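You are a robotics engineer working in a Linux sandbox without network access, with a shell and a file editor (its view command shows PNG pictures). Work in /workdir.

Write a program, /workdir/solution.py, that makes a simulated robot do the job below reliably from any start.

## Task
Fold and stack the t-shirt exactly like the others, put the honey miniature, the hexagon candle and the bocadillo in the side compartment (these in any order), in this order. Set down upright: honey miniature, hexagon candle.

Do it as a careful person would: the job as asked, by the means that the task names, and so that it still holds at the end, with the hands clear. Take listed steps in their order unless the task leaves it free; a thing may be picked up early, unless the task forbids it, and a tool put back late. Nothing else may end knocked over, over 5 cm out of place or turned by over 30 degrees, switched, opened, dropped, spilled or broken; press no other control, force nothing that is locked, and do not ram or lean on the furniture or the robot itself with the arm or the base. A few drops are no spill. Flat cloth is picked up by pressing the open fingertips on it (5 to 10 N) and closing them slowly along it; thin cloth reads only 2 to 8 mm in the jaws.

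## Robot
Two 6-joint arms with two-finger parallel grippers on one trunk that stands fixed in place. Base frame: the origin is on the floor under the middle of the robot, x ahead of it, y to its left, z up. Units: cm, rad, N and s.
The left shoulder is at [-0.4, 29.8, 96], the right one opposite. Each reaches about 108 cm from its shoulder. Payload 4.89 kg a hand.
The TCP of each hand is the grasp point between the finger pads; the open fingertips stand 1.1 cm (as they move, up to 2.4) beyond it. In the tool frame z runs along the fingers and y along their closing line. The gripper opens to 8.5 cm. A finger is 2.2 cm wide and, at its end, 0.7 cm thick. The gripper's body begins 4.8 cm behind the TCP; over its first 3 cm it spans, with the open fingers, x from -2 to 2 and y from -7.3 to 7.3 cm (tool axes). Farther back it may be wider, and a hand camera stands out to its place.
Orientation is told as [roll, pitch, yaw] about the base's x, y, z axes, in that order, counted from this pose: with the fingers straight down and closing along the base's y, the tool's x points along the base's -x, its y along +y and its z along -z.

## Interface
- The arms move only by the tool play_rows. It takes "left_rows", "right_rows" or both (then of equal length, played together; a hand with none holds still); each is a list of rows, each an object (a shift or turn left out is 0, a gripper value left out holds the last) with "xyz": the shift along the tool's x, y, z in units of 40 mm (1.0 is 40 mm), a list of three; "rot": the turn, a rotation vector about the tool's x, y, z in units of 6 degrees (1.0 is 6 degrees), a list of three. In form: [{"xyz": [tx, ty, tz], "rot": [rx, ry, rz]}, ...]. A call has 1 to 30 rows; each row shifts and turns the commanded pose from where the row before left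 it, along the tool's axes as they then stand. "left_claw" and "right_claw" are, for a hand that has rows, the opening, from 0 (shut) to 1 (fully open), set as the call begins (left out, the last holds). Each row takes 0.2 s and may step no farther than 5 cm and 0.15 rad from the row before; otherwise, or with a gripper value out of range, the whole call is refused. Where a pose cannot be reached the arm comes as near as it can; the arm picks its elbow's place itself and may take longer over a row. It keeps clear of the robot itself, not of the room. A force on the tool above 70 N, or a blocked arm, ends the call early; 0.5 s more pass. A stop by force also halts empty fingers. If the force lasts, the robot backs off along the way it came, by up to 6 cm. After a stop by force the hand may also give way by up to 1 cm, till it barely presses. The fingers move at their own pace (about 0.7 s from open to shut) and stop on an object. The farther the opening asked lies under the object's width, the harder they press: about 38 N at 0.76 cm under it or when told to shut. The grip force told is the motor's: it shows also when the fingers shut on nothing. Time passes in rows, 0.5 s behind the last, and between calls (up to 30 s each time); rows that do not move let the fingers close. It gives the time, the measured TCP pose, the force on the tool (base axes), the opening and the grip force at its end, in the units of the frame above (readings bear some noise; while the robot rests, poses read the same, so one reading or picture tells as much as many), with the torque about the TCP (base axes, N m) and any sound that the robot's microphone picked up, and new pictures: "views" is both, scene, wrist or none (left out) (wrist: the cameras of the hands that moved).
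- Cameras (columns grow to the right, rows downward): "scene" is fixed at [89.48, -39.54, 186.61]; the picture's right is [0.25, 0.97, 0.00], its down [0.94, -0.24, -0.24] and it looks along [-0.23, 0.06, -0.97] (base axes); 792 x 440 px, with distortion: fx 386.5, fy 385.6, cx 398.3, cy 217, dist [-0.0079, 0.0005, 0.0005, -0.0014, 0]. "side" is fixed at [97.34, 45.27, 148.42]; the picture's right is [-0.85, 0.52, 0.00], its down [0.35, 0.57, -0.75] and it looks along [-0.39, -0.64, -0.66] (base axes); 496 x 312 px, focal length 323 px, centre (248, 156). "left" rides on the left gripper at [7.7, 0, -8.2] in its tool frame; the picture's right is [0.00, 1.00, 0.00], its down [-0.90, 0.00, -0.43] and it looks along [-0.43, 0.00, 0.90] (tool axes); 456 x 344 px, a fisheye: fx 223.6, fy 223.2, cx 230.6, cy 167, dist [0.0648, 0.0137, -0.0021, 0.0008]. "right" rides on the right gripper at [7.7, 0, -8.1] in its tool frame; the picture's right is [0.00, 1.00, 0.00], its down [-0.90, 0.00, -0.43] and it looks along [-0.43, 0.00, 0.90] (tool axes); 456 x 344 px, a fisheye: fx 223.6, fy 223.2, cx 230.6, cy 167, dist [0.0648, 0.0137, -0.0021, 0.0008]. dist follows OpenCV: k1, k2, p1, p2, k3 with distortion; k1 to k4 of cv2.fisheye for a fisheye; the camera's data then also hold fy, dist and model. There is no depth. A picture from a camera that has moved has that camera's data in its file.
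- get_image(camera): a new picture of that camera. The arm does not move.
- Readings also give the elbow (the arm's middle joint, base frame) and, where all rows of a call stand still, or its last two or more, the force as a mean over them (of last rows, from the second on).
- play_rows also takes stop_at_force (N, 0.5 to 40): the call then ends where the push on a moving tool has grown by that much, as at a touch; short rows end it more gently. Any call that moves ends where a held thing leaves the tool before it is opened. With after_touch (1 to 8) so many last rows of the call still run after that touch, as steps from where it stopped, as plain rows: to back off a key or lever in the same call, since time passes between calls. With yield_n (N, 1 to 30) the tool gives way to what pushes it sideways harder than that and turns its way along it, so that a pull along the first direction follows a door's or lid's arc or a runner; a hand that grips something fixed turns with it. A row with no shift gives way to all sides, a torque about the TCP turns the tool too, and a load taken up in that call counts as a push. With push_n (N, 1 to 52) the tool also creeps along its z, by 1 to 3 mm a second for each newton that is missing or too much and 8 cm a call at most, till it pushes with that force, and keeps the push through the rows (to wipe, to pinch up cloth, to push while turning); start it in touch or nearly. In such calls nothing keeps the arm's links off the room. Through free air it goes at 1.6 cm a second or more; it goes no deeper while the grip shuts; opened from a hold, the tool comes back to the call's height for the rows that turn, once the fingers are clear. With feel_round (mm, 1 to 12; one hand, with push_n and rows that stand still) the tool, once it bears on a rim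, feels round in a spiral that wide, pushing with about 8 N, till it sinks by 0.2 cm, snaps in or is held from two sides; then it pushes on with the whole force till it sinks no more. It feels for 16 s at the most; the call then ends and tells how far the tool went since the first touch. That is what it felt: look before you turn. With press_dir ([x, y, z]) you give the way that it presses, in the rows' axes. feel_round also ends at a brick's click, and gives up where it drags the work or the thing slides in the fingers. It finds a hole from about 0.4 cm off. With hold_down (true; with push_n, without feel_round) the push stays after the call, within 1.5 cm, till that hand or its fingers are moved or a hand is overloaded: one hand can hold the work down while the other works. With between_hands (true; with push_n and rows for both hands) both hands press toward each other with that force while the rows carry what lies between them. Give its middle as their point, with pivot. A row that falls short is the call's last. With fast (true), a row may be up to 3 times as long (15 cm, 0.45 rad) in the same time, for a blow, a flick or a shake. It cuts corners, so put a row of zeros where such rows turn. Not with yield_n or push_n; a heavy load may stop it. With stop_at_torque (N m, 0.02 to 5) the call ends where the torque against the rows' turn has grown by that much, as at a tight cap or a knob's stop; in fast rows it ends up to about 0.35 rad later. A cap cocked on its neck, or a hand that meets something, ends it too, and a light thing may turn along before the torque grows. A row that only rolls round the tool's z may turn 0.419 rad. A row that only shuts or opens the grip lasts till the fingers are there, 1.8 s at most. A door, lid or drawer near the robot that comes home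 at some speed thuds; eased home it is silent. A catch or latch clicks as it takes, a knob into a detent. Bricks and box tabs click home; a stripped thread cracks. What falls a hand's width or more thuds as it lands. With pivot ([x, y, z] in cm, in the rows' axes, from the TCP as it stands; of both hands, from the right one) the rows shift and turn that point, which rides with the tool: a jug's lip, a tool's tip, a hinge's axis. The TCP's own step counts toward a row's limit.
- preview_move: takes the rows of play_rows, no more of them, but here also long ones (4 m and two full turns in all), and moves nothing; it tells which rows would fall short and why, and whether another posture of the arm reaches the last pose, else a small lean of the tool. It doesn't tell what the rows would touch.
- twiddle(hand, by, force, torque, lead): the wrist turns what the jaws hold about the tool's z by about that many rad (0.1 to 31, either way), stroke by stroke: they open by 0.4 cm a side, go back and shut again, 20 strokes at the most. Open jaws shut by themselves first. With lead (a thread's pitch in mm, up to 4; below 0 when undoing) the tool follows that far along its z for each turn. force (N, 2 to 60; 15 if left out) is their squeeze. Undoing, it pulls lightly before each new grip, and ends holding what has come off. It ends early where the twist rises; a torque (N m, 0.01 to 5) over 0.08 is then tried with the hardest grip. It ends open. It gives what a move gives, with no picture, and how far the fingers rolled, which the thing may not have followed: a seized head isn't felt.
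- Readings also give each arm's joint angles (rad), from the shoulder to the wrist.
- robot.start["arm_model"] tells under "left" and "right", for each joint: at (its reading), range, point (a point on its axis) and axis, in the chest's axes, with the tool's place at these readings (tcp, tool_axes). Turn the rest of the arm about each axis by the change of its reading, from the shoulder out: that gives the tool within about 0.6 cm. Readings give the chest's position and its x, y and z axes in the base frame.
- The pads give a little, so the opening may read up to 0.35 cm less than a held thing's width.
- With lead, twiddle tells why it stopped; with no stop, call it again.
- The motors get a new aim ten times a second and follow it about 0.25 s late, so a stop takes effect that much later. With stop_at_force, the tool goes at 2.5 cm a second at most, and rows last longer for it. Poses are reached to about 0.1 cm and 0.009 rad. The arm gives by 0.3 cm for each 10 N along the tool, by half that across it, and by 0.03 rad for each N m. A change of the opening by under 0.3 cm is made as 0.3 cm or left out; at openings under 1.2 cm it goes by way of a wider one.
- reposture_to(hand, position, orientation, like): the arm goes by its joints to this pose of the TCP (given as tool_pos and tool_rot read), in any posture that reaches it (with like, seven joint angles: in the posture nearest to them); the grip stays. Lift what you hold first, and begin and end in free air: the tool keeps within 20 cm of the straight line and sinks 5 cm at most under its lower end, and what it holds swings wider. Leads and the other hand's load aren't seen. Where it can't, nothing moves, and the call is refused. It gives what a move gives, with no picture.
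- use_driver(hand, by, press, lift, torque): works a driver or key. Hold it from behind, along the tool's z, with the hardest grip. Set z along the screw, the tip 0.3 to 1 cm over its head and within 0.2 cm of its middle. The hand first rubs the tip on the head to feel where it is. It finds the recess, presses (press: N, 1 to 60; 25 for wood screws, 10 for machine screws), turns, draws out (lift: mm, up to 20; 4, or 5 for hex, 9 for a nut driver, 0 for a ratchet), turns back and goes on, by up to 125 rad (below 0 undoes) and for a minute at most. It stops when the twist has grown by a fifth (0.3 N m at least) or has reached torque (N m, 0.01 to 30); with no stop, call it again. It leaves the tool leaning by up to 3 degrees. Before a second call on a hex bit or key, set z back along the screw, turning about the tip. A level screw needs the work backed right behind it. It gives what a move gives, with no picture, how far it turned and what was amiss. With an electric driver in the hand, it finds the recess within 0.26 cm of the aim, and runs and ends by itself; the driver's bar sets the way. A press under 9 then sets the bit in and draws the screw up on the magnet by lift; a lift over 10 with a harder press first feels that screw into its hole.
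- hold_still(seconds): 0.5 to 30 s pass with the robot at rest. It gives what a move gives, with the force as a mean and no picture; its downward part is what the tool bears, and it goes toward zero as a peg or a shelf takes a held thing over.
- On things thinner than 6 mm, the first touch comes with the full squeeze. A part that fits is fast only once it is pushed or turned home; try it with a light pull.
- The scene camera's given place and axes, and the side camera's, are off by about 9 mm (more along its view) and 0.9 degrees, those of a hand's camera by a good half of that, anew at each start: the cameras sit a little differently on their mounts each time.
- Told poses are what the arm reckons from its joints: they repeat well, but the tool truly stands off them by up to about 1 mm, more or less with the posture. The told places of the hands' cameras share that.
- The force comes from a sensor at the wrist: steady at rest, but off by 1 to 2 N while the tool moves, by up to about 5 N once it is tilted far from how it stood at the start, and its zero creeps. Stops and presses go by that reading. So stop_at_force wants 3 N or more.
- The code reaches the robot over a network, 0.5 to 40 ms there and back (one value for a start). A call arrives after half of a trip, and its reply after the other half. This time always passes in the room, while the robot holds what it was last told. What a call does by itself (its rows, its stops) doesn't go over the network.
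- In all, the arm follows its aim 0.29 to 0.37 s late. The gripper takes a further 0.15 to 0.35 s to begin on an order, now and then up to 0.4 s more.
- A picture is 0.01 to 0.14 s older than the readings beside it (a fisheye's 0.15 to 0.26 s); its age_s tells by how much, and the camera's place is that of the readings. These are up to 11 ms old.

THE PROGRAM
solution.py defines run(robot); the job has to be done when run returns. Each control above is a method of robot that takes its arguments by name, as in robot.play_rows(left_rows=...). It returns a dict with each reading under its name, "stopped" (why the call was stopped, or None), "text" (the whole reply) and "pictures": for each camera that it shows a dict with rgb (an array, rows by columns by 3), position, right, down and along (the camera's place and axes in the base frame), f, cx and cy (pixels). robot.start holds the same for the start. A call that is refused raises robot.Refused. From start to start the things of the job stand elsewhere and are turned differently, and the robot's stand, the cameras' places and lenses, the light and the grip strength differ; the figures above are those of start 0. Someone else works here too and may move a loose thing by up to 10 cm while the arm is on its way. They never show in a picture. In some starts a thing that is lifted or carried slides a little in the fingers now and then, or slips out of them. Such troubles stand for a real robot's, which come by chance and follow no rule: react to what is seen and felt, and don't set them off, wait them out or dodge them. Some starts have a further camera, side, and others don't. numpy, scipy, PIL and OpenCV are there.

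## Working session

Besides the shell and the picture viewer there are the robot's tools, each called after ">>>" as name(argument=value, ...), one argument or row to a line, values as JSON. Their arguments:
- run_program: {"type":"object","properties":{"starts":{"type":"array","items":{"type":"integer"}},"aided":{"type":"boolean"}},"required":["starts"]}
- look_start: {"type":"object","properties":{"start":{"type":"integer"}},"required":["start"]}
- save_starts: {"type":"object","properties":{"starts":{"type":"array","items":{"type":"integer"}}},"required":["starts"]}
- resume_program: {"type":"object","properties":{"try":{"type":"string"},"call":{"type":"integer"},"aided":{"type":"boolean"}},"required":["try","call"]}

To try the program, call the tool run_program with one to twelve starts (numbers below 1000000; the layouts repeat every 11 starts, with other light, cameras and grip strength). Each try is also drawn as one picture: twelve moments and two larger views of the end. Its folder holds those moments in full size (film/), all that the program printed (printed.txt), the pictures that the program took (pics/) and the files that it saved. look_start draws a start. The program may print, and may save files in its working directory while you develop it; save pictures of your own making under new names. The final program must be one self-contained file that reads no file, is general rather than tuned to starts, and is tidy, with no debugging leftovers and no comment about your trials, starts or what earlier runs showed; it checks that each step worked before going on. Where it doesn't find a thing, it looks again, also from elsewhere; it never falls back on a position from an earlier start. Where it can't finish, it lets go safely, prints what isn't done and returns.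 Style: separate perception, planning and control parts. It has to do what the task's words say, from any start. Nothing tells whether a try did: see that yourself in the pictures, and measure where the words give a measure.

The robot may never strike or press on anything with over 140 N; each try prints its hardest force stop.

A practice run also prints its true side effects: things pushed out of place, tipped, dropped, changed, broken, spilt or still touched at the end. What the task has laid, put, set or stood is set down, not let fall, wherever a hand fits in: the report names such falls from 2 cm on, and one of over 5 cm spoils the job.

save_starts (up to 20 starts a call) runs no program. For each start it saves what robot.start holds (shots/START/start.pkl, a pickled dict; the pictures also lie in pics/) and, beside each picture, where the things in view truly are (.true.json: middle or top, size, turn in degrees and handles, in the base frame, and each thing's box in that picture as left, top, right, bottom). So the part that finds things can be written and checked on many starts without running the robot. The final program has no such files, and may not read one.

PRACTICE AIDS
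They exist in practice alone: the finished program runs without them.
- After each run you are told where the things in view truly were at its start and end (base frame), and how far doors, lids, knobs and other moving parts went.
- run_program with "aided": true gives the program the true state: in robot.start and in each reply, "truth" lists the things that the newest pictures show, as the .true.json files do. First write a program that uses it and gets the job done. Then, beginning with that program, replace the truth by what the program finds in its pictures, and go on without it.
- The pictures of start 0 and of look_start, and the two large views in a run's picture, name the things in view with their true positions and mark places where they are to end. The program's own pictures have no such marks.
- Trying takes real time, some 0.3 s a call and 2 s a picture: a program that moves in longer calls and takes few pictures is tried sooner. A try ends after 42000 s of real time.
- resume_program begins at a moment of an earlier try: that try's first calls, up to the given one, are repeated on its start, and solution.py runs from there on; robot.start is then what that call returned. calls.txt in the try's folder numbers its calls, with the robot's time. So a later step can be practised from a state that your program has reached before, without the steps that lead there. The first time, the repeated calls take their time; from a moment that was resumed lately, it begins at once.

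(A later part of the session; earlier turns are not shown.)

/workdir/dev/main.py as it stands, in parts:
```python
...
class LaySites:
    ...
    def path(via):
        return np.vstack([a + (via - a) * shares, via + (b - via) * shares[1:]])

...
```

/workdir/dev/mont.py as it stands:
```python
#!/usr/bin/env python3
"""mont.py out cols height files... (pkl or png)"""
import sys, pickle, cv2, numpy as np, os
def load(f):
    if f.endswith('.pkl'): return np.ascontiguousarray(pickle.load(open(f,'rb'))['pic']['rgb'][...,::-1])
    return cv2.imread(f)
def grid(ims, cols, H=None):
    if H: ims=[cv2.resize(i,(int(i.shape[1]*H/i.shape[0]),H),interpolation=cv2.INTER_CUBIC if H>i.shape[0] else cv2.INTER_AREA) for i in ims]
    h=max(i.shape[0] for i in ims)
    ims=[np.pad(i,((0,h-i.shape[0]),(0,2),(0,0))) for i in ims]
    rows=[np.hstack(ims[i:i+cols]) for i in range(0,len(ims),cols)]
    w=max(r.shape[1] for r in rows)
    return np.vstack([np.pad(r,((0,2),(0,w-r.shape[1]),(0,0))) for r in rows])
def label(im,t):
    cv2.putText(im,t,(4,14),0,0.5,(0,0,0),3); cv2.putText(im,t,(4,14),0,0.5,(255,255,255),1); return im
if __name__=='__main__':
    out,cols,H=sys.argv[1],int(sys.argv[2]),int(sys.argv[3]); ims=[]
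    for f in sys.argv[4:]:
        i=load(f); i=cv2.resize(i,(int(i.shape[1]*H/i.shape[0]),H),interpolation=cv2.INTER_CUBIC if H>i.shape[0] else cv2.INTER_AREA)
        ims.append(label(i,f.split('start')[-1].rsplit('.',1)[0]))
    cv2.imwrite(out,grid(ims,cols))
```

>>> run_program(
  starts=[5500,5501,5502,5503,5504,5505,5506,5507,5508,5509,5510,5513],
)

```text
start 5500: the program ran to its end; ended at 313 s after 192 calls; force stops 0; side effects: none; picture: runs/027_start5500/film.png
truly, at the start (base frame, cm): yellow t-shirt middle [86.6, -64.5, 77.7], its own corners (two of the hem, then the upper outer ends) [[89.2, -62.2, 74.7], [85.8, -63.0, 74.6], [76.7, -61.2, 74.6], [94.3, -71.0, 75.0]], the middle of its top edge [84.5, -68.8, 74.7], 20% lying open; honey miniature middle [53.6, -21.0, 78.1], turned -67.0 degrees; side compartment top [58.3, 8.3, 75.1], turned 142.0 degrees; hexagon candle middle [56.5, -27.7, 77.8], turned -67.0 degrees; bocadillo middle [59.6, -34.9, 76.6], turned -67.0 degrees; folded yellow t-shirt middle [72.1, -2.6, 78.2], turned 142.0 degrees; gift hamper middle [68.3, 0.4, 76.3], turned 142.0 degrees; gift board middle [56.7, -28.1, 74.9], turned -67.0 degrees; folded yellow t-shirt middle [72.2, -3.3, 76.1], turned 141.0 degrees
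truly, at the end (base frame, cm): yellow t-shirt middle [72.3, -1.8, 80.5], its own corners (two of the hem, then the upper outer ends) [[68.8, -8.4, 79.8], [65.3, -7.8, 79.6], [72.2, -5.2, 80.0], [66.4, -1.9, 79.3]], the middle of its top edge [66.1, -10.6, 79.5], 28% lying open; honey miniature middle [63.1, 15.0, 77.9], turned -122.0 degrees; side compartment top [58.0, 8.4, 75.1], turned 142.0 degrees; hexagon candle middle [57.9, 8.3, 77.6], turned 52.0 degrees; bocadillo middle [52.7, 1.7, 76.4], turned 52.0 degrees
Done.

start 5501: the program ran to its end; ended at 318 s after 190 calls; force stops 0; side effects: none; picture: runs/027_start5501/film.png
truly, at the start (base frame, cm): yellow t-shirt middle [95.1, -68.1, 77.7], its own corners (two of the hem, then the upper outer ends) [[97.3, -65.3, 74.7], [94.1, -66.7, 74.6], [84.8, -66.6, 74.6], [103.9, -73.1, 75.0]], the middle of its top edge [93.8, -72.7, 74.7], 19% lying open; honey miniature middle [57.5, -40.2, 78.1], turned 137.0 degrees; side compartment top [54.6, 1.3, 75.1], turned 120.0 degrees; hexagon candle middle [52.1, -35.3, 77.8], turned 137.0 degrees; bocadillo middle [46.3, -29.9, 76.6], turned 137.0 degrees; folded yellow t-shirt middle [63.5, -13.9, 78.2], turned 121.0 degrees; gift hamper middle [61.1, -9.7, 76.3], turned 120.0 degrees; folded yellow t-shirt middle [63.1, -13.7, 76.1], turned 120.0 degrees; gift board middle [51.8, -34.9, 74.9], turned 137.0 degrees
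truly, at the end (base frame, cm): yellow t-shirt middle [63.2, -14.0, 80.4], its own corners (two of the hem, then the upper outer ends) [[56.8, -18.8, 79.6], [54.4, -12.1, 80.4], [61.2, -14.4, 79.7], [56.6, -13.0, 79.3]], the middle of its top edge [53.8, -19.3, 79.4], 28% lying open; honey miniature middle [47.4, -2.8, 77.9], turned 137.0 degrees; side compartment top [54.7, 1.3, 75.1], turned 121.0 degrees; hexagon candle middle [54.7, 1.2, 77.6], turned -149.0 degrees; bocadillo middle [62.1, 5.7, 76.4], turned -150.0 degrees
Done.

start 5502: the program ran to its end; ended at 333 s after 196 calls; force stops 0; side effects: none; picture: runs/027_start5502/film.png
truly, at the start (base frame, cm): yellow t-shirt middle [77.2, -4.7, 77.7], its own corners (two of the hem, then the upper outer ends) [[80.7, -4.3, 74.7], [77.5, -3.0, 74.6], [71.2, 3.8, 74.6], [79.7, -14.6, 75.0]], the middle of its top edge [73.0, -6.9, 74.7], 19% lying open; honey miniature middle [73.7, 45.1, 78.1], turned 86.0 degrees; side compartment top [97.6, 70.1, 75.1], turned 86.0 degrees; hexagon candle middle [74.2, 52.4, 77.8], turned 86.0 degrees; bocadillo middle [74.7, 60.3, 76.6], turned 86.0 degrees; gift board middle [74.2, 52.9, 74.9], turned 86.0 degrees
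truly, at the end (base frame, cm): yellow t-shirt middle [96.9, 54.3, 80.5], its own corners (two of the hem, then the upper outer ends) [[90.0, 55.7, 79.9], [88.3, 58.2, 79.4], [95.6, 53.7, 80.9], [93.4, 59.6, 79.3]], the middle of its top edge [86.3, 55.0, 79.8], 27% lying open; honey miniature middle [88.0, 70.8, 77.9], turned 164.0 degrees; side compartment top [97.1, 70.0, 75.1], turned 86.0 degrees; hexagon candle middle [106.0, 69.7, 77.6], turned -5.0 degrees; bocadillo middle [96.7, 70.6, 76.4], turned -1.0 degrees
Done.

start 5503: the program ran to its end; ended at 261 s after 164 calls; force stops 0; side effects: none; picture: runs/027_start5503/film.png
truly, at the start (base frame, cm): yellow t-shirt middle [82.4, -68.8, 77.7], its own corners (two of the hem, then the upper outer ends) [[85.0, -66.4, 74.7], [81.6, -67.3, 74.6], [72.4, -65.7, 74.6], [90.3, -75.2, 75.0]], the middle of its top edge [80.4, -73.1, 74.7], 19% lying open; honey miniature middle [43.4, -29.7, 78.1], turned -45.0 degrees; side compartment top [46.5, 2.8, 75.1], turned 146.0 degrees; hexagon candle middle [48.6, -34.9, 77.8], turned -45.0 degrees; bocadillo middle [54.2, -40.4, 76.6], turned -45.0 degrees; gift board middle [49.0, -35.2, 74.9], turned -45.0 degrees; folded yellow t-shirt middle [61.0, -7.1, 78.2], turned 146.0 degrees; gift hamper middle [57.0, -4.4, 76.3], turned 146.0 degrees; folded yellow t-shirt middle [61.2, -7.8, 76.1], turned 145.0 degrees
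truly, at the end (base frame, cm): yellow t-shirt middle [61.7, -6.1, 80.5], its own corners (two of the hem, then the upper outer ends) [[58.0, -13.0, 79.6], [54.0, -11.9, 79.4], [60.2, -7.2, 79.8], [56.5, -5.9, 79.8]], the middle of its top edge [56.5, -15.2, 79.4], 28% lying open; honey miniature middle [50.9, 9.3, 77.9], turned 56.0 degrees; side compartment top [46.5, 2.8, 75.1], turned 146.0 degrees; hexagon candle middle [46.2, 2.7, 77.6], turned 55.0 degrees; bocadillo middle [41.4, -4.2, 76.4], turned 56.0 degrees
Done.

start 5504: the program ran to its end; ended at 500 s after 326 calls; force stops 0; side effects: none; picture: runs/027_start5504/film.png
truly, at the start (base frame, cm): yellow t-shirt middle [90.0, -82.6, 77.7], its own corners (two of the hem, then the upper outer ends) [[92.7, -80.4, 74.7], [89.2, -81.1, 74.6], [80.2, -78.8, 74.6], [97.3, -89.6, 75.0]], the middle of its top edge [87.6, -86.8, 74.7], 19% lying open; honey miniature middle [51.3, -40.7, 78.1], turned 156.0 degrees; side compartment top [44.4, -5.0, 75.1], turned 142.0 degrees; hexagon candle middle [44.6, -37.7, 77.8], turned 156.0 degrees; bocadillo middle [37.4, -34.5, 76.6], turned 156.0 degrees; gift board middle [44.2, -37.5, 74.9], turned 156.0 degrees; folded yellow t-shirt middle [58.4, -15.7, 78.2], turned 143.0 degrees; gift hamper middle [54.5, -12.8, 76.3], turned 142.0 degrees; folded yellow t-shirt middle [58.5, -16.5, 76.1], turned 142.0 degrees
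truly, at the end (base frame, cm): yellow t-shirt middle [59.1, -14.6, 80.4], its own corners (two of the hem, then the upper outer ends) [[57.5, -17.1, 79.8], [50.9, -19.3, 79.6], [54.5, -17.9, 79.8], [52.0, -15.8, 79.3]], the middle of its top edge [52.7, -24.8, 79.4], 30% lying open; honey miniature middle [39.2, -11.6, 77.9], turned 158.0 degrees; side compartment top [44.4, -5.0, 75.1], turned 142.0 degrees; hexagon candle middle [44.3, -5.0, 77.6], turned -128.0 degrees; bocadillo middle [49.4, 1.3, 76.4], turned -128.0 degrees
Setback with the shirt: a pinch did not get the cloth alone
Setback with the shirt: a pinch did not get the cloth alone
Setback with the shirt: a pinch did not get the cloth alone
Done.

start 5505: the program ran to its end; ended at 266 s after 168 calls; force stops 0; side effects: none; picture: runs/027_start5505/film.png
truly, at the start (base frame, cm): yellow t-shirt middle [91.8, -69.5, 77.7], its own corners (two of the hem, then the upper outer ends) [[94.5, -67.2, 74.7], [91.0, -67.9, 74.6], [82.0, -65.8, 74.6], [99.3, -76.2, 75.0]], the middle of its top edge [89.6, -73.7, 74.7], 19% lying open; honey miniature middle [49.8, -36.1, 78.1], turned 140.0 degrees; side compartment top [47.2, -3.6, 75.1], turned 150.0 degrees; hexagon candle middle [44.2, -31.5, 77.8], turned 140.0 degrees; bocadillo middle [38.1, -26.4, 76.6], turned 140.0 degrees; gift board middle [43.8, -31.2, 74.9], turned 140.0 degrees; folded yellow t-shirt middle [62.5, -12.3, 78.2], turned 150.0 degrees; gift hamper middle [58.3, -10.0, 76.3], turned 150.0 degrees; folded yellow t-shirt middle [62.6, -12.9, 76.1], turned 150.0 degrees
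truly, at the end (base frame, cm): yellow t-shirt middle [63.0, -11.3, 80.5], its own corners (two of the hem, then the upper outer ends) [[60.5, -18.7, 79.6], [54.9, -17.9, 79.4], [60.8, -14.3, 79.7], [57.5, -11.6, 79.3]], the middle of its top edge [58.2, -20.9, 79.4], 27% lying open; honey miniature middle [42.9, -10.9, 77.9], turned 139.0 degrees; side compartment top [47.2, -3.6, 75.1], turned 150.0 degrees; hexagon candle middle [47.0, -3.7, 77.6], turned -120.0 degrees; bocadillo middle [51.1, 3.2, 76.4], turned -120.0 degrees
Done.

start 5506: the program ran to its end; ended at 270 s after 171 calls; force stops 0; side effects: none; picture: runs/027_start5506/film.png
truly, at the start (base frame, cm): yellow t-shirt middle [95.2, -59.1, 77.7], its own corners (two of the hem, then the upper outer ends) [[98.2, -57.3, 74.7], [94.7, -57.5, 74.6], [86.1, -54.0, 74.6], [101.6, -67.0, 75.0]], the middle of its top edge [92.4, -62.9, 74.7], 19% lying open; honey miniature middle [54.6, -25.8, 78.1], turned 144.0 degrees; side compartment top [54.7, 8.9, 75.1], turned 125.0 degrees; hexagon candle middle [48.7, -21.5, 77.8], turned 144.0 degrees; bocadillo middle [42.4, -16.8, 76.6], turned 144.0 degrees; folded yellow t-shirt middle [64.8, -5.5, 78.2], turned 125.0 degrees; folded yellow t-shirt middle [64.2, -5.2, 76.1], turned 124.0 degrees; gift hamper middle [62.0, -1.6, 76.3], turned 125.0 degrees; gift board middle [48.3, -21.2, 74.9], turned 144.0 degrees
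truly, at the end (base frame, cm): yellow t-shirt middle [65.4, -5.0, 80.5], its own corners (two of the hem, then the upper outer ends) [[59.9, -10.3, 80.2], [56.5, -7.8, 79.5], [64.5, -7.4, 80.0], [59.8, -3.7, 79.3]], the middle of its top edge [57.2, -11.4, 79.4], 27% lying open; honey miniature middle [47.7, 3.9, 77.9], turned 127.0 degrees; side compartment top [54.7, 8.9, 75.1], turned 125.0 degrees; hexagon candle middle [54.7, 8.8, 77.6], turned -145.0 degrees; bocadillo middle [61.4, 13.4, 76.4], turned -145.0 degrees
Done.

start 5507: the program ran to its end; ended at 321 s after 191 calls; force stops 0; side effects: none; picture: runs/027_start5507/film.png
truly, at the start (base frame, cm): yellow t-shirt middle [91.1, -76.5, 77.7], its own corners (two of the hem, then the upper outer ends) [[93.5, -74.0, 74.7], [90.2, -75.1, 74.6], [81.0, -74.0, 74.6], [99.3, -82.4, 75.0]], the middle of its top edge [89.4, -81.0, 74.7], 19% lying open; honey miniature middle [43.2, -30.6, 78.1], turned -46.0 degrees; side compartment top [60.2, -2.5, 75.1], turned 113.0 degrees; hexagon candle middle [48.3, -35.8, 77.8], turned -46.0 degrees; bocadillo middle [53.8, -41.4, 76.6], turned -46.0 degrees; gift board middle [48.6, -36.2, 74.9], turned -46.0 degrees; gift hamper middle [65.2, -14.4, 76.3], turned 113.0 degrees; folded yellow t-shirt middle [67.1, -18.8, 78.2], turned 113.0 degrees
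truly, at the end (base frame, cm): yellow t-shirt middle [67.7, -18.8, 80.5], its own corners (two of the hem, then the upper outer ends) [[61.3, -23.5, 79.5], [57.5, -19.5, 79.4], [63.1, -19.5, 79.8], [63.5, -15.5, 79.3]], the middle of its top edge [57.7, -23.4, 79.4], 28% lying open; honey miniature middle [67.9, 0.5, 77.9], turned 29.0 degrees; side compartment top [60.3, -2.7, 75.1], turned 113.0 degrees; hexagon candle middle [60.3, -2.6, 77.6], turned 22.0 degrees; bocadillo middle [52.6, -5.9, 76.4], turned 22.0 degrees
Done.

start 5508: the program ran to its end; ended at 302 s after 187 calls; force stops 0; side effects: none; picture: runs/027_start5508/film.png
truly, at the start (base frame, cm): yellow t-shirt middle [88.8, -81.0, 77.7], its own corners (two of the hem, then the upper outer ends) [[89.8, -77.6, 74.7], [87.3, -80.1, 74.6], [78.6, -83.4, 74.6], [98.8, -82.4, 75.0]], the middle of its top edge [89.3, -85.7, 74.7], 19% lying open; honey miniature middle [38.6, -35.9, 78.1], turned 117.0 degrees; side compartment top [56.9, -7.0, 75.1], turned 124.0 degrees; hexagon candle middle [35.3, -29.4, 77.8], turned 117.0 degrees; bocadillo middle [31.7, -22.3, 76.6], turned 117.0 degrees; gift board middle [35.1, -28.9, 74.9], turned 117.0 degrees; gift hamper middle [64.0, -17.7, 76.3], turned 124.0 degrees; folded yellow t-shirt middle [66.7, -21.7, 78.2], turned 124.0 degrees; folded yellow t-shirt middle [66.1, -21.4, 76.1], turned 123.0 degrees
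truly, at the end (base frame, cm): yellow t-shirt middle [67.4, -20.9, 80.6], its own corners (two of the hem, then the upper outer ends) [[62.0, -27.6, 79.4], [57.8, -22.8, 79.4], [63.4, -17.4, 79.4], [64.0, -19.3, 79.4]], the middle of its top edge [59.7, -28.5, 79.7], 28% lying open; honey miniature middle [49.8, -11.7, 77.9], turned 129.0 degrees; side compartment top [56.9, -7.0, 75.1], turned 124.0 degrees; hexagon candle middle [56.6, -7.2, 77.6], turned -146.0 degrees; bocadillo middle [63.7, -2.6, 76.4], turned 33.0 degrees
Setback with the shirt: the cloth slipped out
Done.

start 5509: the program ran to its end; ended at 310 s after 191 calls; force stops 0; side effects: none; picture: runs/027_start5509/film.png
truly, at the start (base frame, cm): yellow t-shirt middle [86.4, -62.8, 77.7], its own corners (two of the hem, then the upper outer ends) [[89.0, -60.5, 74.7], [85.6, -61.2, 74.6], [76.5, -59.2, 74.6], [93.9, -69.5, 75.0]], the middle of its top edge [84.2, -67.0, 74.7], 20% lying open; honey miniature middle [59.5, -38.9, 78.1], turned 135.0 degrees; side compartment top [52.8, -1.6, 75.1], turned 141.0 degrees; hexagon candle middle [54.3, -33.8, 77.8], turned 135.0 degrees; bocadillo middle [48.7, -28.2, 76.6], turned 135.0 degrees; folded yellow t-shirt middle [66.5, -12.7, 78.2], turned 141.0 degrees; gift hamper middle [62.7, -9.7, 76.3], turned 141.0 degrees; folded yellow t-shirt middle [66.5, -13.4, 76.1], turned 140.0 degrees; gift board middle [54.0, -33.4, 74.9], turned 135.0 degrees
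truly, at the end (base frame, cm): yellow t-shirt middle [67.4, -11.1, 80.5], its own corners (two of the hem, then the upper outer ends) [[63.4, -15.9, 79.8], [60.0, -16.6, 79.4], [65.0, -14.0, 80.8], [62.0, -10.3, 79.3]], the middle of its top edge [61.4, -20.6, 79.4], 27% lying open; honey miniature middle [47.3, -8.7, 77.9], turned 119.0 degrees; side compartment top [53.0, -1.5, 75.1], turned 142.0 degrees; hexagon candle middle [52.7, -1.9, 77.6], turned -128.0 degrees; bocadillo middle [57.8, 4.4, 76.4], turned -127.0 degrees
Done.

start 5510: the program ran to its end; ended at 321 s after 186 calls; force stops 0; side effects: none; picture: runs/027_start5510/film.png
truly, at the start (base frame, cm): yellow t-shirt middle [96.4, -67.8, 77.7], its own corners (two of the hem, then the upper outer ends) [[99.4, -66.0, 74.7], [95.9, -66.2, 74.6], [87.3, -62.8, 74.6], [102.9, -75.6, 75.0]], the middle of its top edge [93.6, -71.6, 74.7], 20% lying open; honey miniature middle [45.2, -28.2, 78.1], turned -14.0 degrees; side compartment top [66.3, 3.9, 75.1], turned 129.0 degrees; hexagon candle middle [52.3, -29.9, 77.8], turned -14.0 degrees; bocadillo middle [60.0, -31.8, 76.6], turned -14.0 degrees; gift board middle [52.8, -30.1, 74.9], turned -14.0 degrees; gift hamper middle [74.3, -6.1, 76.3], turned 129.0 degrees; folded yellow t-shirt middle [77.4, -9.9, 78.2], turned 129.0 degrees; folded yellow t-shirt middle [76.8, -9.7, 76.1], turned 128.0 degrees
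truly, at the end (base frame, cm): yellow t-shirt middle [77.4, -9.3, 80.4], its own corners (two of the hem, then the upper outer ends) [[71.0, -13.3, 79.4], [66.1, -11.6, 79.4], [76.4, -12.2, 80.3], [72.3, -7.2, 79.3]], the middle of its top edge [69.5, -16.6, 79.4], 28% lying open; honey miniature middle [72.6, 9.2, 77.9], turned 24.0 degrees; side compartment top [66.1, 4.0, 75.1], turned 128.0 degrees; hexagon candle middle [66.2, 4.1, 77.6], turned 37.0 degrees; bocadillo middle [59.5, -0.9, 76.4], turned 37.0 degrees
Done.

start 5513: the program ran to its end; ended at 321 s after 189 calls; force stops 0; side effects: none; picture: runs/027_start5513/film.png
truly, at the start (base frame, cm): yellow t-shirt middle [77.2, -4.7, 77.7], its own corners (two of the hem, then the upper outer ends) [[80.7, -4.3, 74.7], [77.5, -3.0, 74.6], [71.2, 3.8, 74.6], [79.7, -14.6, 75.0]], the middle of its top edge [73.0, -6.9, 74.7], 19% lying open; honey miniature middle [73.7, 45.1, 78.1], turned 86.0 degrees; side compartment top [97.6, 70.1, 75.1], turned 86.0 degrees; hexagon candle middle [74.2, 52.4, 77.8], turned 86.0 degrees; bocadillo middle [74.7, 60.3, 76.6], turned 86.0 degrees; gift board middle [74.2, 52.9, 74.9], turned 86.0 degrees
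truly, at the end (base frame, cm): yellow t-shirt middle [98.7, 53.9, 80.5], its own corners (two of the hem, then the upper outer ends) [[90.5, 51.7, 79.6], [90.7, 56.9, 79.4], [95.3, 51.9, 79.8], [96.1, 58.7, 79.4]], the middle of its top edge [87.9, 53.5, 79.4], 27% lying open; honey miniature middle [88.9, 70.5, 77.9], turned 10.0 degrees; side compartment top [97.6, 69.9, 75.1], turned 86.0 degrees; hexagon candle middle [105.8, 69.1, 77.6], turned -7.0 degrees; bocadillo middle [97.3, 70.0, 76.4], turned -3.0 degrees
Done.
```

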